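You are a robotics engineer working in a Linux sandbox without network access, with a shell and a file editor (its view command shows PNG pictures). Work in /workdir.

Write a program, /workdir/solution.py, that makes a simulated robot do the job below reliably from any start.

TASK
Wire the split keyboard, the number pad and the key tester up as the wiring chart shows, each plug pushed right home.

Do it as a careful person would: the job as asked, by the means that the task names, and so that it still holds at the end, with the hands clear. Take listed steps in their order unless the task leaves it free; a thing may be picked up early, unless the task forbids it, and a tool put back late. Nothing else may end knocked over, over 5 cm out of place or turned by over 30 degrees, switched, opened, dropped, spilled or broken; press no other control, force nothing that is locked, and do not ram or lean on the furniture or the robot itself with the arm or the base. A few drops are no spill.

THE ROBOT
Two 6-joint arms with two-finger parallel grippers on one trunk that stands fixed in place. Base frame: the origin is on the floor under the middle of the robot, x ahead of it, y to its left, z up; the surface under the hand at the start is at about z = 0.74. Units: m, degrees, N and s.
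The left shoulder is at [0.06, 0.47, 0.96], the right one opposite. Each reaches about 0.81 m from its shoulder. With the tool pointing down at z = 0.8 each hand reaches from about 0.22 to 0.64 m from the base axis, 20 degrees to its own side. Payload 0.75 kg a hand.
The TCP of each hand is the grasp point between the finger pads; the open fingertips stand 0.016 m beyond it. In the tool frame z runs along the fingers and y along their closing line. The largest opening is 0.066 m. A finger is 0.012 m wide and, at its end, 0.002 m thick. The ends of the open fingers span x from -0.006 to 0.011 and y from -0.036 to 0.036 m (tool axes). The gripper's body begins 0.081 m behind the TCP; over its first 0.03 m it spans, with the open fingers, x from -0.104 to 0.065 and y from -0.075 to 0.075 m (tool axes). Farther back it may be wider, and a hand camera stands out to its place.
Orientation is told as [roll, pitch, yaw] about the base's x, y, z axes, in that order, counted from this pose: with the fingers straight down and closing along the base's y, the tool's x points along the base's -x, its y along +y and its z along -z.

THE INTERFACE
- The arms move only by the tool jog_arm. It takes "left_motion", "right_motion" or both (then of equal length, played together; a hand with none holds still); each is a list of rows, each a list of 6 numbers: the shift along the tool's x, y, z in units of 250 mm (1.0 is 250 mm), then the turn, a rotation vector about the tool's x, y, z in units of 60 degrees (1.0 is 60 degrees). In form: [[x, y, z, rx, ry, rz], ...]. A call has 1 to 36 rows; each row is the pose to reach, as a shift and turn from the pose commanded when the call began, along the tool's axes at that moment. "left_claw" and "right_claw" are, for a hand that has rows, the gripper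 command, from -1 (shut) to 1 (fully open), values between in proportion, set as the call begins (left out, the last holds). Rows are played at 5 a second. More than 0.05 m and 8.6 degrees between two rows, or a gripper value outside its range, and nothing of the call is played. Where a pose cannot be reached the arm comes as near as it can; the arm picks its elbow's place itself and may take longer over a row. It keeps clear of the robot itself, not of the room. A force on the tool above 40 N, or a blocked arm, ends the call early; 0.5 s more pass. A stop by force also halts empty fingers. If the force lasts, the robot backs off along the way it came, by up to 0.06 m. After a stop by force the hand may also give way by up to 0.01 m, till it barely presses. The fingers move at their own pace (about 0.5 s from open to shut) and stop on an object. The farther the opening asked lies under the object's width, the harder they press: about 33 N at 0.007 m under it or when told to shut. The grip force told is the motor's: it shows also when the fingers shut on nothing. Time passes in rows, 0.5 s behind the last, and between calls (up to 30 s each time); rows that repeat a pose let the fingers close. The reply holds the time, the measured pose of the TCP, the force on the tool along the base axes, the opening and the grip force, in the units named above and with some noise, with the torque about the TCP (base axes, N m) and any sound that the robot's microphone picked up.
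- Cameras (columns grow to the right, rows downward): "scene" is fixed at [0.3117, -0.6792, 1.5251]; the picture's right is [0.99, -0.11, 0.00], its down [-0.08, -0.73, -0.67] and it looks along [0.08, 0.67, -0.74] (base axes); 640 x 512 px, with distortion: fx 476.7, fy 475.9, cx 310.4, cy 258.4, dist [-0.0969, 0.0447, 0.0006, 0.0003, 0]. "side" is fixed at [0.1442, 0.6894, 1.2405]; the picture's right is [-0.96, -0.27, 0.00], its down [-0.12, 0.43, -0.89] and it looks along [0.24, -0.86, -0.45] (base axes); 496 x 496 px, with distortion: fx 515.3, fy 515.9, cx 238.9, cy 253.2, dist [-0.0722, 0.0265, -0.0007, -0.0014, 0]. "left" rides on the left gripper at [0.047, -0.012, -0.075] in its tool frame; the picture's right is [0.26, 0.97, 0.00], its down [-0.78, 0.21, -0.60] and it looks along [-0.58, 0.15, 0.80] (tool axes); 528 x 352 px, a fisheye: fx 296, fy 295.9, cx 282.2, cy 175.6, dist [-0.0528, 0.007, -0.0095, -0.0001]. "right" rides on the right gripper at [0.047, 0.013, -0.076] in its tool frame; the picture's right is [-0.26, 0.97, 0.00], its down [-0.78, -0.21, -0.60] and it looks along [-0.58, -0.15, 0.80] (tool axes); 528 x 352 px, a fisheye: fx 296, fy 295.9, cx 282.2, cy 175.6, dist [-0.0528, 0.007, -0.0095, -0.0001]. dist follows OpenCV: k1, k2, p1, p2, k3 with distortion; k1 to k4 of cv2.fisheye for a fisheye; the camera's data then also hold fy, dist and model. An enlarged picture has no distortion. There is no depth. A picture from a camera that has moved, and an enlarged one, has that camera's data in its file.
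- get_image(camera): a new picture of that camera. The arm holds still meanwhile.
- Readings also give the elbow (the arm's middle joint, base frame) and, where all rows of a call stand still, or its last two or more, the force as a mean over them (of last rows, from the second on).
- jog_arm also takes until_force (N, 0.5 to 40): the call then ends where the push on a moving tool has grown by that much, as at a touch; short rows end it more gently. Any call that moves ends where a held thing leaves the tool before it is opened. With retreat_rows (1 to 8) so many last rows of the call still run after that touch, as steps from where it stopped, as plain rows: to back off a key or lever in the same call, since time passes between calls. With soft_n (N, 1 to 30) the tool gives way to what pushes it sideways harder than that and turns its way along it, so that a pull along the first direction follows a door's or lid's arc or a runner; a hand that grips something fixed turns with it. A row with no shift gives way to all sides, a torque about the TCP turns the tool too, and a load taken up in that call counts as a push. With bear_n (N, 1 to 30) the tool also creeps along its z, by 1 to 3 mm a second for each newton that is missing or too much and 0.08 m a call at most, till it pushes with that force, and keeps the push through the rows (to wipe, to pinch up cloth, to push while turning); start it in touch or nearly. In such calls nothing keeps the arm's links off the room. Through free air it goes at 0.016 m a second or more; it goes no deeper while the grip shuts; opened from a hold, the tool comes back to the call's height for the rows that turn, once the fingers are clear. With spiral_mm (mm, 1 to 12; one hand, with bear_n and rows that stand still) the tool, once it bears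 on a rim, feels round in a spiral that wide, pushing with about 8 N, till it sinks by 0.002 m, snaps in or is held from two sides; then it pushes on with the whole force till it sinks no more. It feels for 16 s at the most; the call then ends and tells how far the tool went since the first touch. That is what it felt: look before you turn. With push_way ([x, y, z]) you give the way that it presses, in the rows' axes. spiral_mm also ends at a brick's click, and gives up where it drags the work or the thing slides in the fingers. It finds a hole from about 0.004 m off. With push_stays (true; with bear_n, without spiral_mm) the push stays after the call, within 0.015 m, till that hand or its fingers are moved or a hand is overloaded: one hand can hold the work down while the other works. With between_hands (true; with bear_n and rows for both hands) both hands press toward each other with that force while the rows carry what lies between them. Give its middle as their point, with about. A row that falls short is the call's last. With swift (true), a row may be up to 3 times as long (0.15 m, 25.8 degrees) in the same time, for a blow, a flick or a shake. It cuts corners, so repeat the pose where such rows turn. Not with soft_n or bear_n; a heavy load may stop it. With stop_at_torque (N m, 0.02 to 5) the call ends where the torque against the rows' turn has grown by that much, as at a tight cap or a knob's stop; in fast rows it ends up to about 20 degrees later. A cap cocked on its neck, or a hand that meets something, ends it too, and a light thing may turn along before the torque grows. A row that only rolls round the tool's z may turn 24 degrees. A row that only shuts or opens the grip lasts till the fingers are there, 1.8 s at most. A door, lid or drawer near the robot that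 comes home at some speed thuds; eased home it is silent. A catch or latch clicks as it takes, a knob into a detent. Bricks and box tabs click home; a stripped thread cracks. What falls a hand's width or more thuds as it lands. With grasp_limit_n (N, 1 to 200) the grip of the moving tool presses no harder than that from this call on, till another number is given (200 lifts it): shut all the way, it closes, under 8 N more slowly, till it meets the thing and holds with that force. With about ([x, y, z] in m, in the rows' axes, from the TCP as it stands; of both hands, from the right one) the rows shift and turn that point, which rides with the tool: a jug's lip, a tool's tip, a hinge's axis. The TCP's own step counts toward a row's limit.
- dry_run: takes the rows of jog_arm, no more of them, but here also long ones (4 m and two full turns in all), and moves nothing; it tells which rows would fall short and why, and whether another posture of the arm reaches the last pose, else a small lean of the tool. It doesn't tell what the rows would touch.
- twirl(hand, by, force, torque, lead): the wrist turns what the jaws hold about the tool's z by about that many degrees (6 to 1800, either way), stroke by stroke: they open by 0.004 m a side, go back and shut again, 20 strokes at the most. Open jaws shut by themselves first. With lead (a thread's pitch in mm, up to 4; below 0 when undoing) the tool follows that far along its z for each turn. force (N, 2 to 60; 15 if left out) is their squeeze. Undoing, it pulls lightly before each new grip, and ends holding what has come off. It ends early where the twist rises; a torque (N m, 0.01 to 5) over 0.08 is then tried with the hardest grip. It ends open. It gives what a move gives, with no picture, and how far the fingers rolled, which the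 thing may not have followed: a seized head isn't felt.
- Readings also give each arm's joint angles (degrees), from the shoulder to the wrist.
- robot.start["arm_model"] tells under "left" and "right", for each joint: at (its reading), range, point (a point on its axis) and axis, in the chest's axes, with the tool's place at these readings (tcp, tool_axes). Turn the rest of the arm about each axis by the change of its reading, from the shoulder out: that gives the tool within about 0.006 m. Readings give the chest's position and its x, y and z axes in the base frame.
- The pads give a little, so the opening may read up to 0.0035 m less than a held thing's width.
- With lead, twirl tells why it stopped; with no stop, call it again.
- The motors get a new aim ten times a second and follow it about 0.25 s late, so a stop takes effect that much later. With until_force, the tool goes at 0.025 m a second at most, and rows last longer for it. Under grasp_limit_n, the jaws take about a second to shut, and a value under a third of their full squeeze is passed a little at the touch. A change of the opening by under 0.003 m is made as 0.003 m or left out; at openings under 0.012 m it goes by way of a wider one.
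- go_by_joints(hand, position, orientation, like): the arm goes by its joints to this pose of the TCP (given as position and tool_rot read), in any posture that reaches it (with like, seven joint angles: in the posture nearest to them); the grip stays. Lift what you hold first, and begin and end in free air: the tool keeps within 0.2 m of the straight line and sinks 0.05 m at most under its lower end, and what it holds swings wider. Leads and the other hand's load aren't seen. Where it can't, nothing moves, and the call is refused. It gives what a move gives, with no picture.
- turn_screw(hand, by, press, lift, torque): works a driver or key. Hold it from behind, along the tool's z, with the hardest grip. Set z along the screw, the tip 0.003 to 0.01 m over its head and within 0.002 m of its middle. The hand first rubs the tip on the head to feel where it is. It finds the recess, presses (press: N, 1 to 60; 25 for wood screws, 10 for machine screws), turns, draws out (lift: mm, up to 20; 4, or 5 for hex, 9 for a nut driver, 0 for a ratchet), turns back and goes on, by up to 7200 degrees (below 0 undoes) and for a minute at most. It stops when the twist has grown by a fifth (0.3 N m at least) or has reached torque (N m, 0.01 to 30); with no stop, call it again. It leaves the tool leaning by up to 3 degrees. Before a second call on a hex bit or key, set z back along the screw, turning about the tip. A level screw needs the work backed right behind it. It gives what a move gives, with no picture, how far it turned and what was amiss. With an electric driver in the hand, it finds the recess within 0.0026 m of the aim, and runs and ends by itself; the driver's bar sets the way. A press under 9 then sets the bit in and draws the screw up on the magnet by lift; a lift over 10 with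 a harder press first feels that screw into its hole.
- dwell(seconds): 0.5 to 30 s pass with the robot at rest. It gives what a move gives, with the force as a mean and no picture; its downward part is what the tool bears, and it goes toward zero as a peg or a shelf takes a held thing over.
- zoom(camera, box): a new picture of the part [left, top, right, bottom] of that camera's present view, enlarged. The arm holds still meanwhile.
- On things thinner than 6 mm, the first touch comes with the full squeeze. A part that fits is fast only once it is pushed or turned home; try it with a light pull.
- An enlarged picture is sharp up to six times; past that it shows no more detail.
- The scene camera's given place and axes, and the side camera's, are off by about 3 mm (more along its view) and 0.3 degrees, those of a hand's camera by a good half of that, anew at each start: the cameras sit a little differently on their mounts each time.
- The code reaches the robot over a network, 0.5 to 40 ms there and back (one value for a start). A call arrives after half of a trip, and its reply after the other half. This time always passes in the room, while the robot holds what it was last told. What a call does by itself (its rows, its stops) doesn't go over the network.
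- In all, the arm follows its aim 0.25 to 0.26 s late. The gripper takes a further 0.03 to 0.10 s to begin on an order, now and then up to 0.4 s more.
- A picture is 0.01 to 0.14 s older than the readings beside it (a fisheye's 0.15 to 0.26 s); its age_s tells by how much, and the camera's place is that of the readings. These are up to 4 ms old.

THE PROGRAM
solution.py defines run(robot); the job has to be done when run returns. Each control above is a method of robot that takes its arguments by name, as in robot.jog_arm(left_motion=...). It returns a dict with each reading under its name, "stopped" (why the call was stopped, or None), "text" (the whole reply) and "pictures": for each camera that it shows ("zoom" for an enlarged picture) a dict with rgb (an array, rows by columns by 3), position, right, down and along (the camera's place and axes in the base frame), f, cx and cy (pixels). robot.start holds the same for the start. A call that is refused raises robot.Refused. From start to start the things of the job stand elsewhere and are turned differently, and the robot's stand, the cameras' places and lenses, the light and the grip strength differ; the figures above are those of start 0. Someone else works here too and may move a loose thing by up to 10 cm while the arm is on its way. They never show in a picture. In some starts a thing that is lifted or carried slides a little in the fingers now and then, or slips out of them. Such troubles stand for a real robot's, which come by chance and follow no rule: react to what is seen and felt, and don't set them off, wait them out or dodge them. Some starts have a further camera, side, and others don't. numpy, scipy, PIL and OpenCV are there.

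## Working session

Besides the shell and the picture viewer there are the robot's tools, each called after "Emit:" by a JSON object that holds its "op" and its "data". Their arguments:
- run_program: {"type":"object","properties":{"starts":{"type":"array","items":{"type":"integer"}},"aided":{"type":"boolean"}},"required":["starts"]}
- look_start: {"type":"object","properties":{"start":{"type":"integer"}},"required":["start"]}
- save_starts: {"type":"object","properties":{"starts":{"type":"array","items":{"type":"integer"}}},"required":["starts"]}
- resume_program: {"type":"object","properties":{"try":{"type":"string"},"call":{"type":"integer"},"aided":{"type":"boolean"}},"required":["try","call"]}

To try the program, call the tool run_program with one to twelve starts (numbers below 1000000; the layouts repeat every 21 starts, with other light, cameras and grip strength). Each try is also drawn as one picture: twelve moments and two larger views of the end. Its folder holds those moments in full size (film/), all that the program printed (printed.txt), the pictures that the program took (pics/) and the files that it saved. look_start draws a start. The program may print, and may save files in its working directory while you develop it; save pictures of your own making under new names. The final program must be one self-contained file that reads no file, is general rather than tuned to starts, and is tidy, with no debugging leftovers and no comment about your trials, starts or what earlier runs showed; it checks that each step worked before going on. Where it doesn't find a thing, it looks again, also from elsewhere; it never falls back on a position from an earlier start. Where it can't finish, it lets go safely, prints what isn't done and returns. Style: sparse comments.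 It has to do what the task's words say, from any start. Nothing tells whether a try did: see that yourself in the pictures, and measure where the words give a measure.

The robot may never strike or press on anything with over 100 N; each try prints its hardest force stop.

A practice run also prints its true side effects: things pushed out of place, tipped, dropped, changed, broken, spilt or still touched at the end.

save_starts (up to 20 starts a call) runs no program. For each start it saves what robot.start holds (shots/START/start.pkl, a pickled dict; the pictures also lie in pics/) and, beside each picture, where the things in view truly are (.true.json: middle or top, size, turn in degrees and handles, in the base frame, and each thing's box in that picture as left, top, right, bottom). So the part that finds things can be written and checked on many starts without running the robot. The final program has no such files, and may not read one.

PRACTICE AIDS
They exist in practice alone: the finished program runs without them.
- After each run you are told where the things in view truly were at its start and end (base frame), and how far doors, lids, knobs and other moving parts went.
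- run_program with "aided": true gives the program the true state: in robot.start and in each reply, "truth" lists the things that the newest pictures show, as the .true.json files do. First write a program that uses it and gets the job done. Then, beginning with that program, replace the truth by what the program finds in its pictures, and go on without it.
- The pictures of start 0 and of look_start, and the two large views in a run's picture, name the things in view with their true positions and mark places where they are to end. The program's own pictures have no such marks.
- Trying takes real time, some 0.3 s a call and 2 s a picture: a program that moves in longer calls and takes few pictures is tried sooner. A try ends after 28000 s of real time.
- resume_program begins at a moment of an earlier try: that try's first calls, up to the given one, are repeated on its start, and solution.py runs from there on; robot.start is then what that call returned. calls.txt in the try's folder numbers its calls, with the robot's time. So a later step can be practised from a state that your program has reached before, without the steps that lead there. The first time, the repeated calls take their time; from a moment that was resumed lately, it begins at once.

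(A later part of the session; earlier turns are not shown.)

Emit:
{"op": "run_program", "data": {"starts": [300,301,302,303,304,305,306,307,308,309,310,311]}}

```text
start 300: the program ran to its end; ended at 822 s after 664 calls; force stops 0; side effects: none; picture: runs/042_start300/film.png
truly, at the start (base frame, m): red cable middle [0.353, 0.301, 0.743]; red plug middle [0.453, 0.338, 0.745], turned -97.0 degrees; red plug middle [0.441, 0.239, 0.745], turned -97.0 degrees; yellow cable middle [0.355, 0.155, 0.743]; yellow plug middle [0.454, 0.196, 0.744], turned -96.0 degrees; yellow plug middle [0.443, 0.096, 0.744], turned -96.0 degrees; blue cable middle [0.328, -0.004, 0.742]; blue plug middle [0.466, 0.03, 0.744], turned -118.0 degrees; blue plug middle [0.377, -0.136, 0.744], turned -118.0 degrees; green cable middle [0.35, -0.272, 0.743]; green plug middle [0.452, -0.235, 0.745], turned -98.0 degrees; green plug middle [0.438, -0.334, 0.745], turned -98.0 degrees; power pack middle [0.579, 0.3, 0.773], turned -89.0 degrees; key tester middle [0.579, 0.167, 0.767], turned -93.0 degrees; main keyboard half middle [0.583, -0.099, 0.761], turned -88.0 degrees; second keyboard half middle [0.578, -0.258, 0.761], turned -87.0 degrees
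truly, at the end (base frame, m): red cable middle [0.443, 0.254, 0.754]; red plug middle [0.536, 0.3, 0.768], turned -90.0 degrees; red plug middle [0.536, 0.209, 0.768], turned -90.0 degrees; yellow cable middle [0.443, 0.085, 0.751]; yellow plug middle [0.536, 0.125, 0.768], turned -90.0 degrees; yellow plug middle [0.535, 0.037, 0.755], turned -90.0 degrees; blue cable middle [0.435, 0.047, 0.75]; blue plug middle [0.536, 0.167, 0.768], turned -90.0 degrees; blue plug middle [0.535, -0.065, 0.755], turned -90.0 degrees; green cable middle [0.442, -0.178, 0.747]; green plug middle [0.538, -0.14, 0.755], turned -90.0 degrees; green plug middle [0.538, -0.218, 0.755], turned -90.0 degrees; power pack middle [0.599, 0.3, 0.773], turned -90.0 degrees; second keyboard half middle [0.599, -0.258, 0.761], turned -90.0 degrees; key tester middle [0.599, 0.167, 0.767], turned -90.0 degrees

start 301: the program ran to its end; ended at 752 s after 607 calls; force stops 0; side effects: none; picture: runs/042_start301/film.png
truly, at the start (base frame, m): red cable middle [0.309, 0.142, 0.743]; red plug middle [0.38, 0.223, 0.745], turned -70.0 degrees; red plug middle [0.414, 0.129, 0.745], turned -70.0 degrees; yellow cable middle [0.303, 0.136, 0.744]; yellow plug middle [0.42, 0.175, 0.744], turned -90.0 degrees; yellow plug middle [0.368, 0.067, 0.744], turned -97.0 degrees; blue cable middle [0.273, -0.01, 0.743]; blue plug middle [0.339, 0.116, 0.745], turned -69.0 degrees; blue plug middle [0.402, -0.056, 0.744], turned -66.0 degrees; green cable middle [0.298, -0.256, 0.743]; green plug middle [0.407, -0.25, 0.745], turned -114.0 degrees; green plug middle [0.366, -0.341, 0.745], turned -114.0 degrees; main keyboard half middle [0.537, -0.105, 0.761], turned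 -93.0 degrees; key tester middle [0.548, 0.175, 0.767], turned -90.0 degrees; power pack middle [0.522, 0.294, 0.773], turned -93.0 degrees; number pad middle [0.535, 0.041, 0.761], turned -96.0 degrees
truly, at the end (base frame, m): red cable middle [0.392, 0.255, 0.754]; red plug middle [0.486, 0.293, 0.768], turned -90.0 degrees; red plug middle [0.486, 0.217, 0.768], turned -90.0 degrees; yellow cable middle [0.394, 0.08, 0.751]; yellow plug middle [0.486, 0.133, 0.768], turned -90.0 degrees; yellow plug middle [0.485, 0.04, 0.755], turned -90.0 degrees; blue cable middle [0.385, 0.057, 0.75]; blue plug middle [0.486, 0.175, 0.768], turned -90.0 degrees; blue plug middle [0.485, -0.071, 0.755], turned -90.0 degrees; green cable middle [0.392, -0.182, 0.747]; green plug middle [0.488, -0.146, 0.755], turned -90.0 degrees; green plug middle [0.488, -0.222, 0.755], turned -91.0 degrees; power pack middle [0.549, 0.293, 0.773], turned -90.0 degrees; second keyboard half middle [0.549, -0.262, 0.761], turned -90.0 degrees; key tester middle [0.549, 0.175, 0.767], turned -90.0 degrees; main keyboard half middle [0.549, -0.106, 0.761], turned -90.0 degrees

start 302: the program ran to its end; ended at 677 s after 558 calls; force stops 0; side effects: none; picture: runs/042_start302/film.png
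truly, at the start (base frame, m): red cable middle [0.32, 0.348, 0.743]; red plug middle [0.416, 0.394, 0.745], turned -92.0 degrees; red plug middle [0.413, 0.294, 0.745], turned -92.0 degrees; yellow cable middle [0.288, 0.144, 0.743]; yellow plug middle [0.365, 0.216, 0.744], turned -74.0 degrees; yellow plug middle [0.391, 0.121, 0.744], turned -77.0 degrees; blue cable middle [0.245, -0.049, 0.741]; blue plug middle [0.304, 0.069, 0.744], turned -75.0 degrees; blue plug middle [0.38, -0.088, 0.744], turned -64.0 degrees; green cable middle [0.293, -0.209, 0.743]; green plug middle [0.4, -0.191, 0.745], turned -108.0 degrees; green plug middle [0.369, -0.286, 0.745], turned -108.0 degrees; main keyboard half middle [0.54, -0.046, 0.761], turned -92.0 degrees; second keyboard half middle [0.544, -0.2, 0.761], turned -92.0 degrees; key tester middle [0.542, 0.236, 0.767], turned -88.0 degrees; power pack middle [0.537, 0.366, 0.773], turned -91.0 degrees
truly, at the end (base frame, m): red cable middle [0.393, 0.322, 0.754]; red plug middle [0.486, 0.366, 0.768], turned -90.0 degrees; red plug middle [0.486, 0.279, 0.768], turned -90.0 degrees; yellow cable middle [0.393, 0.144, 0.751]; yellow plug middle [0.486, 0.195, 0.768], turned -90.0 degrees; yellow plug middle [0.485, 0.087, 0.755], turned -90.0 degrees; blue cable middle [0.388, 0.112, 0.751]; blue plug middle [0.486, 0.237, 0.768], turned -90.0 degrees; blue plug middle [0.485, -0.011, 0.755], turned -90.0 degrees; green cable middle [0.392, -0.122, 0.747]; green plug middle [0.488, -0.086, 0.755], turned -91.0 degrees; green plug middle [0.488, -0.162, 0.755], turned -91.0 degrees; power pack middle [0.549, 0.366, 0.773], turned -90.0 degrees; key tester middle [0.549, 0.237, 0.767], turned -90.0 degrees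; second keyboard half middle [0.549, -0.202, 0.761], turned -90.0 degrees; number pad middle [0.549, 0.086, 0.761], turned -90.0 degrees

start 303: the program ran to its end; ended at 683 s after 576 calls; force stops 0; side effects: none; picture: runs/042_start303/film.png
truly, at the start (base frame, m): red cable middle [0.342, 0.296, 0.743]; red plug middle [0.427, 0.36, 0.745], turned -81.0 degrees; red plug middle [0.442, 0.261, 0.745], turned -81.0 degrees; yellow cable middle [0.332, 0.163, 0.743]; yellow plug middle [0.425, 0.216, 0.744], turned -88.0 degrees; yellow plug middle [0.426, 0.116, 0.744], turned -88.0 degrees; blue cable middle [0.272, 0.023, 0.742]; blue plug middle [0.402, 0.079, 0.744], turned -109.0 degrees; blue plug middle [0.341, -0.1, 0.744], turned -109.0 degrees; green cable middle [0.337, -0.27, 0.743]; green plug middle [0.428, -0.211, 0.745], turned -84.0 degrees; green plug middle [0.438, -0.31, 0.745], turned -84.0 degrees; main keyboard half middle [0.543, -0.057, 0.761], turned -93.0 degrees; second keyboard half middle [0.548, -0.213, 0.761], turned -90.0 degrees; number pad middle [0.548, 0.086, 0.761], turned -90.0 degrees; power pack middle [0.523, 0.36, 0.773], turned -84.0 degrees
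truly, at the end (base frame, m): red cable middle [0.392, 0.315, 0.754]; red plug middle [0.486, 0.358, 0.768], turned -90.0 degrees; red plug middle [0.486, 0.272, 0.768], turned -89.0 degrees; yellow cable middle [0.393, 0.14, 0.751]; yellow plug middle [0.486, 0.189, 0.768], turned -90.0 degrees; yellow plug middle [0.485, 0.087, 0.755], turned -90.0 degrees; blue cable middle [0.39, 0.103, 0.751]; blue plug middle [0.486, 0.231, 0.768], turned -90.0 degrees; blue plug middle [0.484, -0.025, 0.755], turned -90.0 degrees; green cable middle [0.392, -0.135, 0.747]; green plug middle [0.488, -0.1, 0.755], turned -90.0 degrees; green plug middle [0.489, -0.173, 0.755], turned -90.0 degrees; power pack middle [0.549, 0.358, 0.773], turned -90.0 degrees; key tester middle [0.549, 0.231, 0.767], turned -90.0 degrees; second keyboard half middle [0.549, -0.213, 0.761], turned -90.0 degrees; number pad middle [0.549, 0.086, 0.761], turned -90.0 degrees

start 304: the program ran to its end; ended at 735 s after 611 calls; force stops 0; side effects: none; picture: runs/042_start304/film.png
truly, at the start (base frame, m): red cable middle [0.271, 0.157, 0.743]; red plug middle [0.367, 0.2, 0.745], turned -93.0 degrees; red plug middle [0.363, 0.099, 0.746], turned -96.0 degrees; yellow cable middle [0.339, 0.062, 0.744]; yellow plug middle [0.429, 0.106, 0.744], turned -87.0 degrees; yellow plug middle [0.433, 0.006, 0.744], turned -87.0 degrees; blue cable middle [0.275, -0.131, 0.742]; blue plug middle [0.387, -0.043, 0.744], turned -93.0 degrees; blue plug middle [0.374, -0.232, 0.744], turned -93.0 degrees; green cable middle [0.321, -0.312, 0.743]; green plug middle [0.419, -0.264, 0.745], turned -91.0 degrees; green plug middle [0.417, -0.364, 0.745], turned -91.0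 degrees; main keyboard half middle [0.537, -0.148, 0.761], turned -81.0 degrees; number pad middle [0.548, -0.014, 0.761], turned -90.0 degrees; second keyboard half middle [0.534, -0.31, 0.761], turned -81.0 degrees; key tester middle [0.529, 0.123, 0.767], turned -98.0 degrees
truly, at the end (base frame, m): red cable middle [0.393, 0.206, 0.754]; red plug middle [0.486, 0.247, 0.768], turned -90.0 degrees; red plug middle [0.486, 0.163, 0.768], turned -90.0 degrees; yellow cable middle [0.395, 0.045, 0.751]; yellow plug middle [0.486, 0.08, 0.768], turned -90.0 degrees; yellow plug middle [0.485, -0.014, 0.755], turned -90.0 degrees; blue cable middle [0.385, 0.006, 0.75]; blue plug middle [0.486, 0.122, 0.768], turned -90.0 degrees; blue plug middle [0.485, -0.108, 0.755], turned -90.0 degrees; green cable middle [0.392, -0.223, 0.747]; green plug middle [0.488, -0.183, 0.755], turned -90.0 degrees; green plug middle [0.488, -0.265, 0.755], turned -90.0 degrees; second keyboard half middle [0.549, -0.305, 0.761], turned -90.0 degrees; power pack middle [0.549, 0.247, 0.773], turned -90.0 degrees; main keyboard half middle [0.549, -0.143, 0.761], turned -90.0 degrees; key tester middle [0.549, 0.121, 0.767], turned -90.0 degrees

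start 305: the program ran to its end; ended at 708 s after 582 calls; force stops 0; side effects: none; picture: runs/042_start305/film.png
truly, at the start (base frame, m): red cable middle [0.311, 0.267, 0.743]; red plug middle [0.409, 0.309, 0.745], turned -94.0 degrees; red plug middle [0.401, 0.209, 0.745], turned -94.0 degrees; yellow cable middle [0.31, 0.151, 0.744]; yellow plug middle [0.415, 0.17, 0.744], turned -112.0 degrees; yellow plug middle [0.381, 0.07, 0.744], turned -108.0 degrees; blue cable middle [0.265, 0.011, 0.742]; blue plug middle [0.363, 0.12, 0.744], turned -83.0 degrees; blue plug middle [0.377, -0.071, 0.744], turned -85.0 degrees; green cable middle [0.332, -0.282, 0.743]; green plug middle [0.427, -0.228, 0.745], turned -88.0 degrees; green plug middle [0.43, -0.328, 0.745], turned -88.0 degrees; main keyboard half middle [0.548, -0.103, 0.761], turned -90.0 degrees; key tester middle [0.539, 0.187, 0.767], turned -87.0 degrees; power pack middle [0.533, 0.305, 0.773], turned -85.0 degrees; number pad middle [0.547, 0.056, 0.761], turned -88.0 degrees
truly, at the end (base frame, m): red cable middle [0.392, 0.267, 0.753]; red plug middle [0.486, 0.304, 0.768], turned -90.0 degrees; red plug middle [0.486, 0.229, 0.768], turned -90.0 degrees; yellow cable middle [0.392, 0.1, 0.752]; yellow plug middle [0.486, 0.145, 0.768], turned -90.0 degrees; yellow plug middle [0.485, 0.058, 0.755], turned -90.0 degrees; blue cable middle [0.39, 0.06, 0.749]; blue plug middle [0.486, 0.187, 0.768], turned -90.0 degrees; blue plug middle [0.484, -0.069, 0.755], turned -90.0 degrees; green cable middle [0.392, -0.19, 0.747]; green plug middle [0.488, -0.143, 0.755], turned -90.0 degrees; green plug middle [0.488, -0.239, 0.755], turned -90.0 degrees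; power pack middle [0.549, 0.304, 0.773], turned -90.0 degrees; second keyboard half middle [0.549, -0.279, 0.761], turned -90.0 degrees; key tester middle [0.549, 0.187, 0.767], turned -90.0 degrees; main keyboard half middle [0.549, -0.103, 0.761], turned -90.0 degrees

start 306: the program ran to its end; ended at 678 s after 558 calls; force stops 0; side effects: none; picture: runs/042_start306/film.png
truly, at the start (base frame, m): red cable middle [0.325, 0.189, 0.744]; red plug middle [0.425, 0.225, 0.745], turned -97.0 degrees; red plug middle [0.412, 0.126, 0.745], turned -98.0 degrees; yellow cable middle [0.345, 0.147, 0.743]; yellow plug middle [0.445, 0.186, 0.744], turned -97.0 degrees; yellow plug middle [0.43, 0.087, 0.744], turned -97.0 degrees; blue cable middle [0.255, -0.1, 0.742]; blue plug middle [0.314, 0.029, 0.744], turned -66.0 degrees; blue plug middle [0.389, -0.144, 0.744], turned -66.0 degrees; green cable middle [0.281, -0.338, 0.743]; green plug middle [0.332, -0.242, 0.745], turned -56.0 degrees; green plug middle [0.388, -0.325, 0.745], turned -56.0 degrees; main keyboard half middle [0.531, -0.093, 0.761], turned -86.0 degrees; number pad middle [0.528, 0.049, 0.761], turned -92.0 degrees; key tester middle [0.535, 0.182, 0.767], turned -92.0 degrees; power pack middle [0.535, 0.302, 0.773], turned -93.0 degrees
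truly, at the end (base frame, m): red cable middle [0.393, 0.263, 0.754]; red plug middle [0.486, 0.301, 0.768], turned -90.0 degrees; red plug middle [0.486, 0.223, 0.768], turned -90.0 degrees; yellow cable middle [0.393, 0.098, 0.751]; yellow plug middle [0.486, 0.14, 0.768], turned -90.0 degrees; yellow plug middle [0.485, 0.049, 0.755], turned -90.0 degrees; blue cable middle [0.387, 0.061, 0.751]; blue plug middle [0.486, 0.182, 0.768], turned -90.0 degrees; blue plug middle [0.485, -0.058, 0.755], turned -90.0 degrees; green cable middle [0.392, -0.176, 0.747]; green plug middle [0.489, -0.133, 0.755], turned -90.0 degrees; green plug middle [0.488, -0.221, 0.755], turned -90.0 degrees; power pack middle [0.549, 0.301, 0.773], turned -90.0 degrees; second keyboard half middle [0.549, -0.261, 0.761], turned -90.0 degrees; key tester middle [0.549, 0.181, 0.767], turned -90.0 degrees; main keyboard half middle [0.549, -0.093, 0.761], turned -90.0 degrees

start 307: the program ran to its end; ended at 897 s after 705 calls; force stops 0; side effects: none; picture: runs/042_start307/film.png
truly, at the start (base frame, m): red cable middle [0.313, 0.247, 0.742]; red plug middle [0.41, 0.29, 0.745], turned -94.0 degrees; red plug middle [0.403, 0.19, 0.745], turned -94.0 degrees; yellow cable middle [0.37, 0.181, 0.744]; yellow plug middle [0.474, 0.205, 0.744], turned -105.0 degrees; yellow plug middle [0.446, 0.109, 0.744], turned -105.0 degrees; blue cable middle [0.347, -0.065, 0.743]; blue plug middle [0.413, 0.066, 0.744], turned -66.0 degrees; blue plug middle [0.474, -0.112, 0.744], turned -67.0 degrees; green cable middle [0.323, -0.149, 0.743]; green plug middle [0.432, -0.176, 0.745], turned -128.0 degrees; green plug middle [0.366, -0.242, 0.745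], turned -126.0 degrees; power pack middle [0.576, 0.338, 0.773], turned -84.0 degrees; key tester middle [0.581, 0.217, 0.767], turned -95.0 degrees; main keyboard half middle [0.582, -0.048, 0.761], turned -86.0 degrees; second keyboard half middle [0.586, -0.207, 0.761], turned -93.0 degrees
truly, at the end (base frame, m): red cable middle [0.442, 0.298, 0.754]; red plug middle [0.536, 0.336, 0.768], turned -90.0 degrees; red plug middle [0.536, 0.258, 0.768], turned -90.0 degrees; yellow cable middle [0.444, 0.139, 0.751]; yellow plug middle [0.536, 0.175, 0.768], turned -90.0 degrees; yellow plug middle [0.535, 0.086, 0.755], turned -90.0 degrees; blue cable middle [0.433, 0.105, 0.749]; blue plug middle [0.536, 0.217, 0.768], turned -90.0 degrees; blue plug middle [0.535, -0.013, 0.755], turned -90.0 degrees; green cable middle [0.442, -0.126, 0.747]; green plug middle [0.538, -0.088, 0.755], turned -90.0 degrees; green plug middle [0.538, -0.167, 0.755], turned -90.0 degrees; power pack middle [0.599, 0.336, 0.773], turned -90.0 degrees; key tester middle [0.599, 0.216, 0.767], turned -90.0 degrees; second keyboard half middle [0.599, -0.208, 0.761], turned -90.0 degrees

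start 308: the program ran to its end; ended at 760 s after 623 calls; force stops 0; side effects: none; picture: runs/042_start308/film.png
truly, at the start (base frame, m): red cable middle [0.343, 0.296, 0.743]; red plug middle [0.428, 0.361, 0.745], turned -81.0 degrees; red plug middle [0.445, 0.262, 0.745], turned -81.0 degrees; yellow cable middle [0.387, 0.165, 0.743]; yellow plug middle [0.483, 0.21, 0.744], turned -92.0 degrees; yellow plug middle [0.478, 0.111, 0.744], turned -92.0 degrees; blue cable middle [0.36, 0.076, 0.743]; blue plug middle [0.477, 0.158, 0.744], turned -96.0 degrees; blue plug middle [0.454, -0.03, 0.744], turned -96.0 degrees; green cable middle [0.353, -0.184, 0.743]; green plug middle [0.41, -0.091, 0.745], turned -59.0 degrees; green plug middle [0.461, -0.176, 0.745], turned -59.0 degrees; main keyboard half middle [0.571, -0.045, 0.761], turned -86.0 degrees; key tester middle [0.589, 0.232, 0.767], turned -85.0 degrees; number pad middle [0.573, 0.097, 0.761], turned -89.0 degrees; power pack middle [0.591, 0.356, 0.773], turned -83.0 degrees
truly, at the end (base frame, m): red cable middle [0.442, 0.316, 0.754]; red plug middle [0.536, 0.358, 0.768], turned -90.0 degrees; red plug middle [0.536, 0.276, 0.768], turned -90.0 degrees; yellow cable middle [0.444, 0.139, 0.751]; yellow plug middle [0.536, 0.192, 0.768], turned -90.0 degrees; yellow plug middle [0.535, 0.095, 0.755], turned -90.0 degrees; blue cable middle [0.434, 0.117, 0.75]; blue plug middle [0.536, 0.234, 0.768], turned -90.0 degrees; blue plug middle [0.534, -0.011, 0.755], turned -90.0 degrees; green cable middle [0.442, -0.127, 0.747]; green plug middle [0.538, -0.086, 0.755], turned -90.0 degrees; green plug middle [0.539, -0.166, 0.755], turned -90.0 degrees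; power pack middle [0.599, 0.358, 0.773], turned -90.0 degrees; key tester middle [0.599, 0.234, 0.767], turned -90.0 degrees; second keyboard half middle [0.599, -0.206, 0.761], turned -90.0 degrees

start 309: the program ran to its end; ended at 770 s after 634 calls; force stops 1, the hardest at 40 N; side effects: none; picture: runs/042_start309/film.png
truly, at the start (base frame, m): red cable middle [0.365, 0.399, 0.743]; red plug middle [0.465, 0.437, 0.745], turned -97.0 degrees; red plug middle [0.453, 0.338, 0.745], turned -97.0 degrees; yellow cable middle [0.391, 0.268, 0.743]; yellow plug middle [0.497, 0.269, 0.744], turned -118.0 degrees; yellow plug middle [0.45, 0.181, 0.744], turned -117.0 degrees; blue cable middle [0.366, 0.005, 0.743]; blue plug middle [0.461, 0.111, 0.744], turned -84.0 degrees; blue plug middle [0.48, -0.078, 0.744], turned -84.0 degrees; green cable middle [0.348, -0.035, 0.743]; green plug middle [0.456, -0.025, 0.745], turned -112.0 degrees; green plug middle [0.419, -0.118, 0.745], turned -112.0 degrees; main keyboard half middle [0.57, -0.005, 0.761], turned -89.0 degrees; second keyboard half middle [0.58, -0.174, 0.761], turned -91.0 degrees; key tester middle [0.593, 0.267, 0.767], turned -90.0 degrees; power pack middle [0.589, 0.393, 0.773], turned -93.0 degrees
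truly, at the end (base frame, m): red cable middle [0.442, 0.349, 0.754]; red plug middle [0.536, 0.391, 0.768], turned -89.0 degrees; red plug middle [0.536, 0.309, 0.768], turned -90.0 degrees; yellow cable middle [0.443, 0.176, 0.751]; yellow plug middle [0.536, 0.225, 0.768], turned -90.0 degrees; yellow plug middle [0.535, 0.122, 0.755], turned -90.0 degrees; blue cable middle [0.436, 0.147, 0.751]; blue plug middle [0.536, 0.267, 0.768], turned -90.0 degrees; blue plug middle [0.535, 0.029, 0.755], turned -90.0 degrees; green cable middle [0.442, -0.09, 0.747]; green plug middle [0.538, -0.046, 0.755], turned -90.0 degrees; green plug middle [0.539, -0.134, 0.755], turned -90.0 degrees; power pack middle [0.599, 0.391, 0.773], turned -90.0 degrees; key tester middle [0.599, 0.267, 0.767], turned -90.0 degrees; second keyboard half middle [0.599, -0.174, 0.761], turned -90.0 degrees; number pad middle [0.599, 0.121, 0.761], turned -90.0 degrees

start 310: the program ran to its end; ended at 722 s after 586 calls; force stops 0; side effects: none; picture: runs/042_start310/film.png
truly, at the start (base frame, m): red cable middle [0.332, 0.163, 0.743]; red plug middle [0.44, 0.165, 0.745], turned -118.0 degrees; red plug middle [0.383, 0.062, 0.745], turned -126.0 degrees; yellow cable middle [0.311, 0.066, 0.744]; yellow plug middle [0.399, 0.136, 0.744], turned -79.0 degrees; yellow plug middle [0.407, 0.021, 0.744], turned -84.0 degrees; blue cable middle [0.319, -0.109, 0.743]; blue plug middle [0.44, -0.036, 0.744], turned -101.0 degrees; blue plug middle [0.404, -0.221, 0.744], turned -101.0 degrees; green cable middle [0.341, -0.224, 0.743]; green plug middle [0.443, -0.186, 0.745], turned -97.0 degrees; green plug middle [0.431, -0.285, 0.745], turned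 -97.0 degrees; main keyboard half middle [0.543, -0.147, 0.761], turned -85.0 degrees; second keyboard half middle [0.537, -0.309, 0.761], turned -95.0 degrees; power pack middle [0.54, 0.254, 0.773], turned -90.0 degrees; key tester middle [0.542, 0.125, 0.767], turned -84.0 degrees
truly, at the end (base frame, m): red cable middle [0.393, 0.212, 0.754]; red plug middle [0.486, 0.253, 0.768], turned -90.0 degrees; red plug middle [0.486, 0.171, 0.768], turned -90.0 degrees; yellow cable middle [0.394, 0.044, 0.751]; yellow plug middle [0.486, 0.088, 0.768], turned -90.0 degrees; yellow plug middle [0.485, -0.014, 0.755], turned -90.0 degrees; blue cable middle [0.384, 0.013, 0.75]; blue plug middle [0.486, 0.129, 0.768], turned -89.0 degrees; blue plug middle [0.485, -0.109, 0.755], turned -90.0 degrees; green cable middle [0.392, -0.227, 0.747]; green plug middle [0.488, -0.184, 0.755], turned -90.0 degrees; green plug middle [0.488, -0.271, 0.755], turned -90.0 degrees; power pack middle [0.549, 0.253, 0.773], turned -90.0 degrees; second keyboard half middle [0.549, -0.311, 0.761], turned -90.0 degrees; key tester middle [0.549, 0.129, 0.767], turned -90.0 degrees; main keyboard half middle [0.549, -0.144, 0.761], turned -90.0 degrees

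start 311: the program ran to its end; ended at 672 s after 557 calls; force stops 0; side effects: none; picture: runs/042_start311/film.png
truly, at the start (base frame, m): red cable middle [0.267, 0.127, 0.744]; red plug middle [0.367, 0.166, 0.745], turned -92.0 degrees; red plug middle [0.356, 0.077, 0.746], turned -90.0 degrees; yellow cable middle [0.337, 0.088, 0.743]; yellow plug middle [0.429, 0.142, 0.744], turned -87.0 degrees; yellow plug middle [0.433, 0.042, 0.744], turned -88.0 degrees; blue cable middle [0.3, -0.132, 0.742]; blue plug middle [0.415, -0.049, 0.744], turned -96.0 degrees; blue plug middle [0.395, -0.237, 0.744], turned -96.0 degrees; green cable middle [0.297, -0.337, 0.743]; green plug middle [0.389, -0.279, 0.745], turned -85.0 degrees; green plug middle [0.397, -0.379, 0.745], turned -85.0 degrees; power pack middle [0.522, 0.241, 0.773], turned -93.0 degrees; key tester middle [0.537, 0.121, 0.767], turned -93.0 degrees; number pad middle [0.548, -0.014, 0.761], turned -90.0 degrees; main keyboard half middle [0.539, -0.146, 0.761], turned -85.0 degrees
truly, at the end (base frame, m): red cable middle [0.392, 0.201, 0.754]; red plug middle [0.486, 0.239, 0.768], turned -90.0 degrees; red plug middle [0.486, 0.162, 0.768], turned -90.0 degrees; yellow cable middle [0.394, 0.038, 0.751]; yellow plug middle [0.486, 0.078, 0.768], turned -90.0 degrees; yellow plug middle [0.485, -0.014, 0.755], turned -90.0 degrees; blue cable middle [0.383, 0.008, 0.749]; blue plug middle [0.486, 0.12, 0.768], turned -90.0 degrees; blue plug middle [0.485, -0.108, 0.755], turned -90.0 degrees; green cable middle [0.392, -0.232, 0.747]; green plug middle [0.488, -0.183, 0.755], turned -90.0 degrees; green plug middle [0.488, -0.283, 0.755], turned -90.0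 degrees; second keyboard half middle [0.549, -0.323, 0.761], turned -90.0 degrees; power pack middle [0.549, 0.239, 0.773], turned -90.0 degrees; main keyboard half middle [0.549, -0.143, 0.761], turned -90.0 degrees; key tester middle [0.549, 0.12, 0.767], turned -90.0 degrees
```

```bash
cd /workdir; for d in runs/042_start*; do echo "== $d"; cat $d/printed.txt | head -20; done; grep -n -i "stop" runs/042_start309/calls.txt | head; ls runs/042_start309
```

```text
== runs/042_start300
== runs/042_start301
== runs/042_start302
== runs/042_start303
== runs/042_start304
== runs/042_start305
== runs/042_start306
== runs/042_start307
== runs/042_start308
== runs/042_start309
== runs/042_start310
== runs/042_start311
calls.txt
film
film.png
pics
printed.txt
solution.py
```

View /workdir/runs/042_start309/film.png

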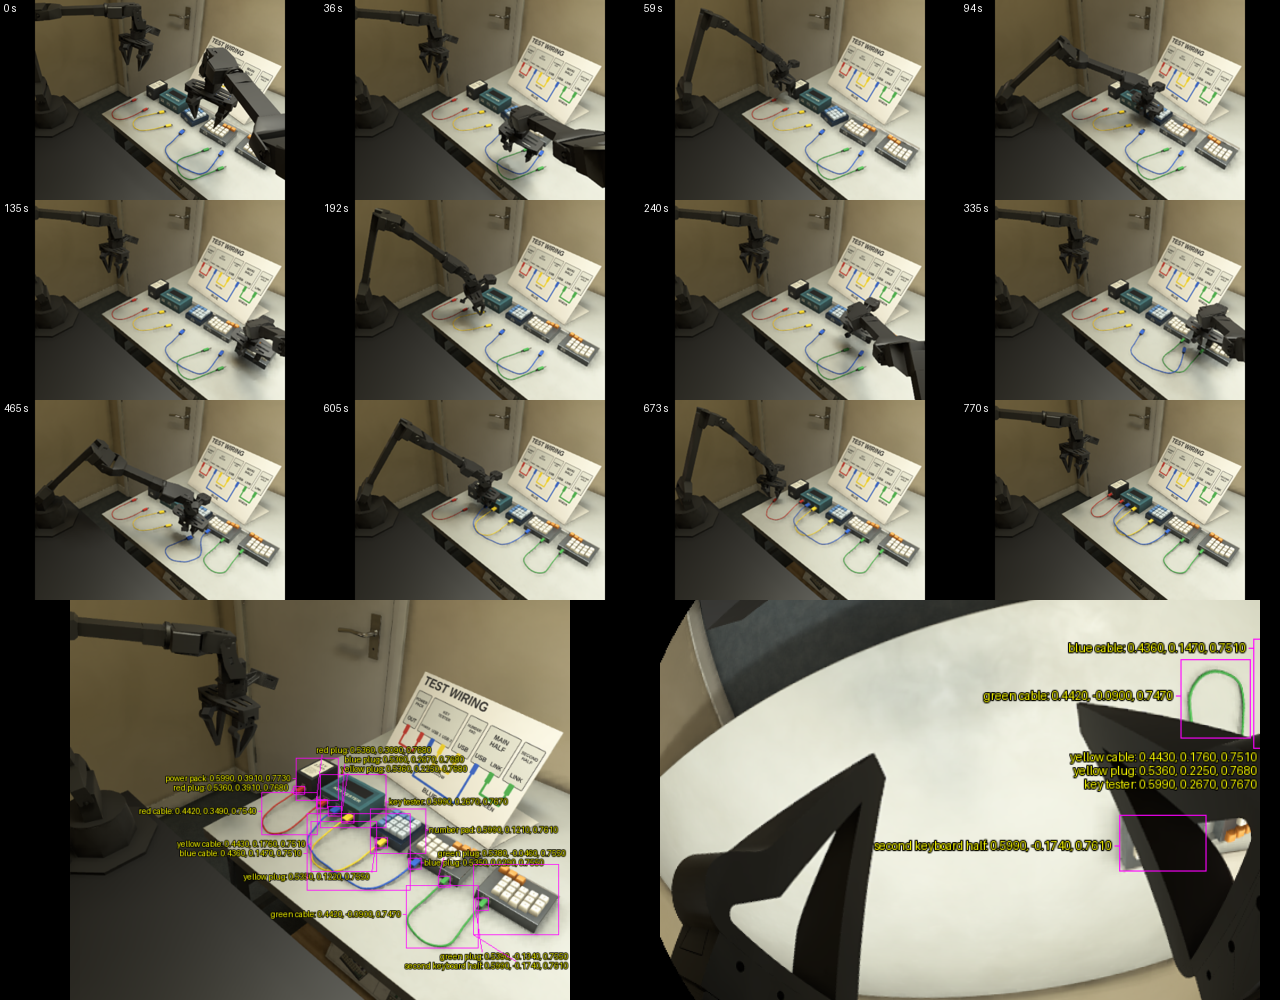

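Emit:
{"op": "run_program", "data": {"starts": [312,313,314,315,316,317,318,319,320]}}

```text
start 312: the program ran to its end; ended at 714 s after 591 calls; force stops 0; side effects: none; picture: runs/043_start312/film.png
truly, at the start (base frame, m): red cable middle [0.274, 0.155, 0.744]; red plug middle [0.385, 0.159, 0.745], turned -114.0 degrees; red plug middle [0.329, 0.062, 0.746], turned -122.0 degrees; yellow cable middle [0.318, 0.066, 0.743]; yellow plug middle [0.41, 0.12, 0.744], turned -88.0 degrees; yellow plug middle [0.412, 0.02, 0.744], turned -88.0 degrees; blue cable middle [0.293, -0.129, 0.742]; blue plug middle [0.397, -0.033, 0.744], turned -89.0 degrees; blue plug middle [0.399, -0.222, 0.744], turned -89.0 degrees; green cable middle [0.333, -0.338, 0.743]; green plug middle [0.425, -0.281, 0.745], turned -86.0 degrees; green plug middle [0.433, -0.381, 0.745], turned -86.0 degrees; key tester middle [0.531, 0.129, 0.767], turned -87.0 degrees; power pack middle [0.548, 0.25, 0.773], turned -90.0 degrees; number pad middle [0.544, -0.017, 0.761], turned -84.0 degrees; main keyboard half middle [0.548, -0.153, 0.761], turned -90.0 degrees
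truly, at the end (base frame, m): red cable middle [0.393, 0.21, 0.754]; red plug middle [0.486, 0.25, 0.768], turned -90.0 degrees; red plug middle [0.486, 0.17, 0.768], turned -90.0 degrees; yellow cable middle [0.393, 0.039, 0.751]; yellow plug middle [0.486, 0.087, 0.768], turned -90.0 degrees; yellow plug middle [0.484, -0.014, 0.755], turned -90.0 degrees; blue cable middle [0.389, 0.004, 0.751]; blue plug middle [0.486, 0.129, 0.768], turned -90.0 degrees; blue plug middle [0.484, -0.12, 0.755], turned -90.0 degrees; green cable middle [0.392, -0.231, 0.747]; green plug middle [0.488, -0.194, 0.755], turned -90.0 degrees; green plug middle [0.488, -0.268, 0.755], turned -90.0 degrees; second keyboard half middle [0.549, -0.308, 0.761], turned -90.0 degrees; power pack middle [0.549, 0.25, 0.773], turned -90.0 degrees; main keyboard half middle [0.549, -0.154, 0.761], turned -90.0 degrees; key tester middle [0.549, 0.128, 0.767], turned -90.0 degrees

start 313: the program ran to its end; ended at 715 s after 594 calls; force stops 0; side effects: none; picture: runs/043_start313/film.png
truly, at the start (base frame, m): red cable middle [0.342, 0.18, 0.743]; red plug middle [0.416, 0.257, 0.745], turned -71.0 degrees; red plug middle [0.448, 0.163, 0.745], turned -72.0 degrees; yellow cable middle [0.288, 0.195, 0.744]; yellow plug middle [0.395, 0.214, 0.745], turned -106.0 degrees; yellow plug middle [0.36, 0.119, 0.745], turned -107.0 degrees; blue cable middle [0.318, -0.007, 0.742]; blue plug middle [0.425, 0.086, 0.744], turned -91.0 degrees; blue plug middle [0.421, -0.103, 0.744], turned -91.0 degrees; green cable middle [0.32, -0.217, 0.743]; green plug middle [0.409, -0.155, 0.745], turned -83.0 degrees; green plug middle [0.422, -0.254, 0.745], turned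 -82.0 degrees; main keyboard half middle [0.523, -0.163, 0.761], turned -94.0 degrees; key tester middle [0.545, 0.12, 0.767], turned -89.0 degrees; power pack middle [0.548, 0.25, 0.773], turned -90.0 degrees; second keyboard half middle [0.529, -0.312, 0.761], turned -91.0 degrees
truly, at the end (base frame, m): red cable middle [0.393, 0.206, 0.754]; red plug middle [0.486, 0.25, 0.768], turned -90.0 degrees; red plug middle [0.486, 0.162, 0.768], turned -90.0 degrees; yellow cable middle [0.393, 0.027, 0.752]; yellow plug middle [0.486, 0.078, 0.768], turned -90.0 degrees; yellow plug middle [0.485, -0.023, 0.755], turned -90.0 degrees; blue cable middle [0.389, -0.005, 0.749]; blue plug middle [0.486, 0.12, 0.768], turned -90.0 degrees; blue plug middle [0.485, -0.128, 0.755], turned -90.0 degrees; green cable middle [0.392, -0.239, 0.747]; green plug middle [0.489, -0.203, 0.755], turned -90.0 degrees; green plug middle [0.489, -0.272, 0.755], turned -90.0 degrees; second keyboard half middle [0.549, -0.312, 0.761], turned -90.0 degrees; power pack middle [0.549, 0.25, 0.773], turned -90.0 degrees; main keyboard half middle [0.549, -0.163, 0.761], turned -90.0 degrees; key tester middle [0.549, 0.12, 0.767], turned -90.0 degrees

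start 314: the program ran to its end; ended at 757 s after 592 calls; force stops 0; side effects: none; picture: runs/043_start314/film.png
truly, at the start (base frame, m): red cable middle [0.341, 0.084, 0.744]; red plug middle [0.416, 0.158, 0.745], turned -73.0 degrees; red plug middle [0.446, 0.063, 0.745], turned -74.0 degrees; yellow cable middle [0.382, 0.061, 0.743]; yellow plug middle [0.475, 0.113, 0.744], turned -88.0 degrees; yellow plug middle [0.475, 0.014, 0.744], turned -90.0 degrees; blue cable middle [0.395, -0.179, 0.742]; blue plug middle [0.5, -0.084, 0.744], turned -90.0 degrees; blue plug middle [0.5, -0.273, 0.744], turned -89.0 degrees; green cable middle [0.335, -0.167, 0.744]; green plug middle [0.444, -0.157, 0.745], turned -113.0 degrees; green plug middle [0.405, -0.25, 0.745], turned -112.0 degrees; main keyboard half middle [0.598, -0.153, 0.761], turned -90.0 degrees; second keyboard half middle [0.591, -0.319, 0.761], turned -86.0 degrees; number pad middle [0.575, -0.013, 0.761], turned -91.0 degrees; key tester middle [0.577, 0.119, 0.767], turned -91.0 degrees
truly, at the end (base frame, m): red cable middle [0.443, 0.203, 0.754]; red plug middle [0.536, 0.244, 0.768], turned -90.0 degrees; red plug middle [0.536, 0.162, 0.768], turned -90.0 degrees; yellow cable middle [0.443, 0.035, 0.751]; yellow plug middle [0.536, 0.078, 0.768], turned -90.0 degrees; yellow plug middle [0.535, -0.014, 0.755], turned -90.0 degrees; blue cable middle [0.436, 0.0, 0.751]; blue plug middle [0.536, 0.12, 0.768], turned -90.0 degrees; blue plug middle [0.535, -0.118, 0.755], turned -90.0 degrees; green cable middle [0.442, -0.236, 0.747]; green plug middle [0.538, -0.193, 0.755], turned -90.0 degrees; green plug middle [0.538, -0.278, 0.755],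 turned -90.0 degrees; second keyboard half middle [0.599, -0.318, 0.761], turned -90.0 degrees; power pack middle [0.599, 0.244, 0.773], turned -90.0 degrees; main keyboard half middle [0.599, -0.153, 0.761], turned -90.0 degrees; key tester middle [0.599, 0.12, 0.767], turned -90.0 degrees

start 315: the program ran to its end; ended at 738 s after 600 calls; force stops 0; side effects: none; picture: runs/043_start315/film.png
truly, at the start (base frame, m): red cable middle [0.319, 0.101, 0.743]; red plug middle [0.41, 0.156, 0.745], turned -87.0 degrees; red plug middle [0.416, 0.056, 0.745], turned -87.0 degrees; yellow cable middle [0.321, 0.167, 0.744]; yellow plug middle [0.424, 0.196, 0.744], turned -102.0 degrees; yellow plug middle [0.402, 0.099, 0.744], turned -102.0 degrees; blue cable middle [0.277, -0.125, 0.742]; blue plug middle [0.374, -0.021, 0.744], turned -85.0 degrees; blue plug middle [0.391, -0.21, 0.744], turned -84.0 degrees; green cable middle [0.319, -0.365, 0.743]; green plug middle [0.396, -0.289, 0.745], turned -73.0 degrees; green plug middle [0.426, -0.384, 0.745], turned -73.0 degrees; main keyboard half middle [0.535, -0.157, 0.761], turned -93.0 degrees; number pad middle [0.528, -0.015, 0.761], turned -96.0 degrees; second keyboard half middle [0.53, -0.317, 0.761], turned -90.0 degrees; key tester middle [0.538, 0.128, 0.767], turned -93.0 degrees
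truly, at the end (base frame, m): red cable middle [0.392, 0.21, 0.755]; red plug middle [0.486, 0.249, 0.768], turned -89.0 degrees; red plug middle [0.486, 0.171, 0.768], turned -90.0 degrees; yellow cable middle [0.393, 0.037, 0.751]; yellow plug middle [0.486, 0.087, 0.768], turned -90.0 degrees; yellow plug middle [0.485, -0.015, 0.755], turned -90.0 degrees; blue cable middle [0.389, 0.002, 0.751]; blue plug middle [0.486, 0.129, 0.768], turned -90.0 degrees; blue plug middle [0.485, -0.123, 0.755], turned -90.0 degrees; green cable middle [0.392, -0.236, 0.747]; green plug middle [0.488, -0.197, 0.755], turned -90.0 degrees; green plug middle [0.488, -0.277, 0.755], turned -90.0 degrees; second keyboard half middle [0.549, -0.317, 0.761], turned -90.0 degrees; power pack middle [0.549, 0.249, 0.773], turned -90.0 degrees; main keyboard half middle [0.549, -0.157, 0.761], turned -90.0 degrees; key tester middle [0.549, 0.129, 0.767], turned -90.0 degrees

start 316: the program ran to its end; ended at 712 s after 596 calls; force stops 0; side effects: none; picture: runs/043_start316/film.png
truly, at the start (base frame, m): red cable middle [0.317, 0.312, 0.744]; red plug middle [0.391, 0.384, 0.745], turned -73.0 degrees; red plug middle [0.422, 0.296, 0.745], turned -72.0 degrees; yellow cable middle [0.333, 0.3, 0.743]; yellow plug middle [0.432, 0.341, 0.744], turned -96.0 degrees; yellow plug middle [0.42, 0.242, 0.744], turned -94.0 degrees; blue cable middle [0.301, 0.138, 0.742]; blue plug middle [0.441, 0.163, 0.744], turned -121.0 degrees; blue plug middle [0.341, 0.002, 0.744], turned -121.0 degrees; green cable middle [0.279, -0.249, 0.743]; green plug middle [0.365, -0.182, 0.745], turned -80.0 degrees; green plug middle [0.383, -0.28, 0.745],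 turned -80.0 degrees; power pack middle [0.543, 0.345, 0.773], turned -86.0 degrees; key tester middle [0.538, 0.223, 0.767], turned -91.0 degrees; number pad middle [0.537, 0.079, 0.761], turned -87.0 degrees; main keyboard half middle [0.536, -0.056, 0.761], turned -90.0 degrees
truly, at the end (base frame, m): red cable middle [0.392, 0.305, 0.754]; red plug middle [0.486, 0.346, 0.768], turned -90.0 degrees; red plug middle [0.486, 0.265, 0.768], turned -90.0 degrees; yellow cable middle [0.393, 0.13, 0.752]; yellow plug middle [0.486, 0.181, 0.768], turned -90.0 degrees; yellow plug middle [0.485, 0.08, 0.755], turned -90.0 degrees; blue cable middle [0.388, 0.101, 0.749]; blue plug middle [0.486, 0.223, 0.768], turned -90.0 degrees; blue plug middle [0.485, -0.022, 0.755], turned -90.0 degrees; green cable middle [0.392, -0.133, 0.747]; green plug middle [0.488, -0.096, 0.755], turned -90.0 degrees; green plug middle [0.488, -0.173, 0.755], turned -91.0 degrees; power pack middle [0.549, 0.346, 0.773], turned -90.0 degrees; key tester middle [0.549, 0.223, 0.767], turned -90.0 degrees; second keyboard half middle [0.549, -0.213, 0.761], turned -90.0 degrees; number pad middle [0.549, 0.079, 0.761], turned -90.0 degrees

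start 317: the program ran to its end; ended at 718 s after 578 calls; force stops 0; side effects: none; picture: runs/043_start317/film.png
truly, at the start (base frame, m): red cable middle [0.289, 0.156, 0.743]; red plug middle [0.37, 0.225, 0.745], turned -78.0 degrees; red plug middle [0.391, 0.127, 0.745], turned -78.0 degrees; yellow cable middle [0.299, 0.108, 0.744]; yellow plug middle [0.386, 0.169, 0.744], turned -83.0 degrees; yellow plug middle [0.397, 0.07, 0.744], turned -83.0 degrees; blue cable middle [0.247, -0.062, 0.741]; blue plug middle [0.371, 0.012, 0.744], turned -100.0 degrees; blue plug middle [0.327, -0.186, 0.745], turned -109.0 degrees; green cable middle [0.29, -0.216, 0.743]; green plug middle [0.352, -0.124, 0.745], turned -61.0 degrees; green plug middle [0.397, -0.217, 0.745], turned -63.0 degrees; main keyboard half middle [0.541, -0.107, 0.761], turned -90.0 degrees; second keyboard half middle [0.543, -0.278, 0.761], turned -91.0 degrees; number pad middle [0.548, 0.036, 0.761], turned -90.0 degrees; key tester middle [0.546, 0.171, 0.767], turned -91.0 degrees
truly, at the end (base frame, m): red cable middle [0.392, 0.252, 0.754]; red plug middle [0.486, 0.291, 0.768], turned -90.0 degrees; red plug middle [0.486, 0.212, 0.768], turned -90.0 degrees; yellow cable middle [0.393, 0.085, 0.751]; yellow plug middle [0.486, 0.128, 0.768], turned -90.0 degrees; yellow plug middle [0.485, 0.036, 0.755], turned -90.0 degrees; blue cable middle [0.387, 0.048, 0.751]; blue plug middle [0.486, 0.17, 0.768], turned -90.0 degrees; blue plug middle [0.485, -0.072, 0.755], turned -90.0 degrees; green cable middle [0.392, -0.191, 0.747]; green plug middle [0.488, -0.147, 0.755], turned -90.0 degrees; green plug middle [0.488, -0.238, 0.755],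 turned -90.0 degrees; power pack middle [0.549, 0.291, 0.773], turned -90.0 degrees; second keyboard half middle [0.549, -0.278, 0.761], turned -90.0 degrees; key tester middle [0.549, 0.17, 0.767], turned -90.0 degrees; main keyboard half middle [0.549, -0.107, 0.761], turned -90.0 degrees

start 318: the program ran to its end; ended at 780 s after 623 calls; force stops 0; side effects: none; picture: runs/043_start318/film.png
truly, at the start (base frame, m): red cable middle [0.372, 0.125, 0.743]; red plug middle [0.471, 0.165, 0.745], turned -95.0 degrees; red plug middle [0.462, 0.066, 0.745], turned -95.0 degrees; yellow cable middle [0.34, 0.048, 0.744]; yellow plug middle [0.421, 0.121, 0.744], turned -74.0 degrees; yellow plug middle [0.441, 0.022, 0.744], turned -76.0 degrees; blue cable middle [0.354, -0.124, 0.742]; blue plug middle [0.447, -0.017, 0.744], turned -82.0 degrees; blue plug middle [0.471, -0.204, 0.744], turned -82.0 degrees; green cable middle [0.337, -0.328, 0.743]; green plug middle [0.408, -0.245, 0.745], turned -68.0 degrees; green plug middle [0.445, -0.338, 0.745], turned -68.0 degrees; key tester middle [0.582, 0.132, 0.767], turned -85.0 degrees; power pack middle [0.576, 0.254, 0.773], turned -82.0 degrees; main keyboard half middle [0.598, -0.153, 0.761], turned -90.0 degrees; number pad middle [0.591, -0.018, 0.761], turned -97.0 degrees
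truly, at the end (base frame, m): red cable middle [0.442, 0.213, 0.754]; red plug middle [0.536, 0.253, 0.768], turned -89.0 degrees; red plug middle [0.536, 0.174, 0.768], turned -90.0 degrees; yellow cable middle [0.443, 0.037, 0.751]; yellow plug middle [0.536, 0.09, 0.768], turned -90.0 degrees; yellow plug middle [0.535, -0.022, 0.755], turned -90.0 degrees; blue cable middle [0.438, 0.006, 0.751]; blue plug middle [0.536, 0.132, 0.768], turned -90.0 degrees; blue plug middle [0.534, -0.119, 0.755], turned -90.0 degrees; green cable middle [0.442, -0.232, 0.747]; green plug middle [0.538, -0.193, 0.755], turned -90.0 degrees; green plug middle [0.538, -0.273, 0.755], turned -90.0 degrees; second keyboard half middle [0.599, -0.313, 0.761], turned -90.0 degrees; power pack middle [0.599, 0.254, 0.773], turned -90.0 degrees; main keyboard half middle [0.599, -0.153, 0.761], turned -90.0 degrees; key tester middle [0.599, 0.132, 0.767], turned -90.0 degrees

start 319: the program ran to its end; ended at 812 s after 638 calls; force stops 0; side effects: none; picture: runs/043_start319/film.png
truly, at the start (base frame, m): red cable middle [0.362, 0.124, 0.744]; red plug middle [0.395, 0.218, 0.745], turned -57.0 degrees; red plug middle [0.477, 0.145, 0.745], turned -56.0 degrees; yellow cable middle [0.371, 0.113, 0.743]; yellow plug middle [0.473, 0.168, 0.744], turned -85.0 degrees; yellow plug middle [0.453, 0.071, 0.745], turned -80.0 degrees; blue cable middle [0.312, -0.022, 0.742]; blue plug middle [0.435, 0.037, 0.744], turned -109.0 degrees; blue plug middle [0.387, -0.146, 0.744], turned -108.0 degrees; green cable middle [0.35, -0.275, 0.743]; green plug middle [0.455, -0.246, 0.745], turned -102.0 degrees; green plug middle [0.435, -0.343, 0.745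], turned -102.0 degrees; key tester middle [0.581, 0.167, 0.767], turned -93.0 degrees; power pack middle [0.598, 0.3, 0.773], turned -90.0 degrees; main keyboard half middle [0.579, -0.104, 0.761], turned -85.0 degrees; number pad middle [0.598, 0.036, 0.761], turned -90.0 degrees
truly, at the end (base frame, m): red cable middle [0.443, 0.254, 0.754]; red plug middle [0.536, 0.3, 0.768], turned -90.0 degrees; red plug middle [0.536, 0.208, 0.768], turned -90.0 degrees; yellow cable middle [0.443, 0.078, 0.751]; yellow plug middle [0.536, 0.124, 0.768], turned -90.0 degrees; yellow plug middle [0.535, 0.037, 0.755], turned -90.0 degrees; blue cable middle [0.436, 0.051, 0.751]; blue plug middle [0.536, 0.166, 0.768], turned -90.0 degrees; blue plug middle [0.535, -0.069, 0.755], turned -90.0 degrees; green cable middle [0.442, -0.189, 0.747]; green plug middle [0.538, -0.143, 0.755], turned -90.0 degrees; green plug middle [0.538, -0.237, 0.755], turned -90.0 degrees; power pack middle [0.599, 0.3, 0.773], turned -90.0 degrees; second keyboard half middle [0.599, -0.277, 0.761], turned -90.0 degrees; key tester middle [0.599, 0.166, 0.767], turned -90.0 degrees

start 320: the program ran to its end; ended at 778 s after 618 calls; force stops 0; side effects: none; picture: runs/043_start320/film.png
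truly, at the start (base frame, m): red cable middle [0.35, 0.231, 0.743]; red plug middle [0.451, 0.278, 0.745], turned -87.0 degrees; red plug middle [0.438, 0.184, 0.745], turned -89.0 degrees; yellow cable middle [0.366, 0.1, 0.743]; yellow plug middle [0.463, 0.118, 0.744], turned -110.0 degrees; yellow plug middle [0.446, 0.026, 0.744], turned -109.0 degrees; blue cable middle [0.368, -0.151, 0.742]; blue plug middle [0.467, -0.049, 0.744], turned -86.0 degrees; blue plug middle [0.479, -0.238, 0.744], turned -86.0 degrees; green cable middle [0.289, -0.255, 0.742]; green plug middle [0.378, -0.193, 0.745], turned -82.0 degrees; green plug middle [0.392, -0.292, 0.745], turned -83.0 degrees; main keyboard half middle [0.581, -0.145, 0.761], turned -88.0 degrees; second keyboard half middle [0.598, -0.313, 0.761], turned -90.0 degrees; number pad middle [0.587, -0.002, 0.761], turned -85.0 degrees; key tester middle [0.587, 0.132, 0.767], turned -92.0 degrees
truly, at the end (base frame, m): red cable middle [0.443, 0.212, 0.754]; red plug middle [0.536, 0.254, 0.768], turned -90.0 degrees; red plug middle [0.536, 0.173, 0.768], turned -90.0 degrees; yellow cable middle [0.442, 0.049, 0.751]; yellow plug middle [0.536, 0.09, 0.768], turned -90.0 degrees; yellow plug middle [0.535, 0.002, 0.754], turned -90.0 degrees; blue cable middle [0.438, 0.009, 0.751]; blue plug middle [0.536, 0.132, 0.768], turned -90.0 degrees; blue plug middle [0.534, -0.111, 0.755], turned -90.0 degrees; green cable middle [0.442, -0.228, 0.747]; green plug middle [0.538, -0.186, 0.755], turned -90.0 degrees; green plug middle [0.538, -0.273, 0.755], turned -90.0 degrees; second keyboard half middle [0.599, -0.313, 0.761], turned -90.0 degrees; power pack middle [0.599, 0.254, 0.773], turned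 -90.0 degrees; main keyboard half middle [0.599, -0.146, 0.761], turned -90.0 degrees; key tester middle [0.599, 0.132, 0.767], turned -90.0 degrees
```

```bash
cd /workdir; wc -c runs/043_start*/printed.txt; head -5 runs/042_start309/calls.txt | cut -c1-250; grep -n -i -E "force stop|stopped|40 N|over" runs/042_start309/calls.txt | cut -c1-250 | head; awk '{print $2, $3}' runs/042_start309/calls.txt | head -3; ls runs/042_start309/pics | head -5; ls runs/042_start309/pics | wc -l; df -h /workdir | tail -1
```

```text
0 runs/043_start312/printed.txt
0 runs/043_start313/printed.txt
0 runs/043_start314/printed.txt
0 runs/043_start315/printed.txt
0 runs/043_start316/printed.txt
0 runs/043_start317/printed.txt
0 runs/043_start318/printed.txt
0 runs/043_start319/printed.txt
0 runs/043_start320/printed.txt
0 total
1 1.3 s go_by_joints
2 4.2 s jog_arm
3 5.1 s go_by_joints
4 7.0 s jog_arm
5 7.0 s zoom
1.3 s
4.2 s
5.1 s
000_left.json
000_left.png
000_right.json
000_right.png
000_scene.json
358
/dev/vda        252G   17G   65G  21% /
```

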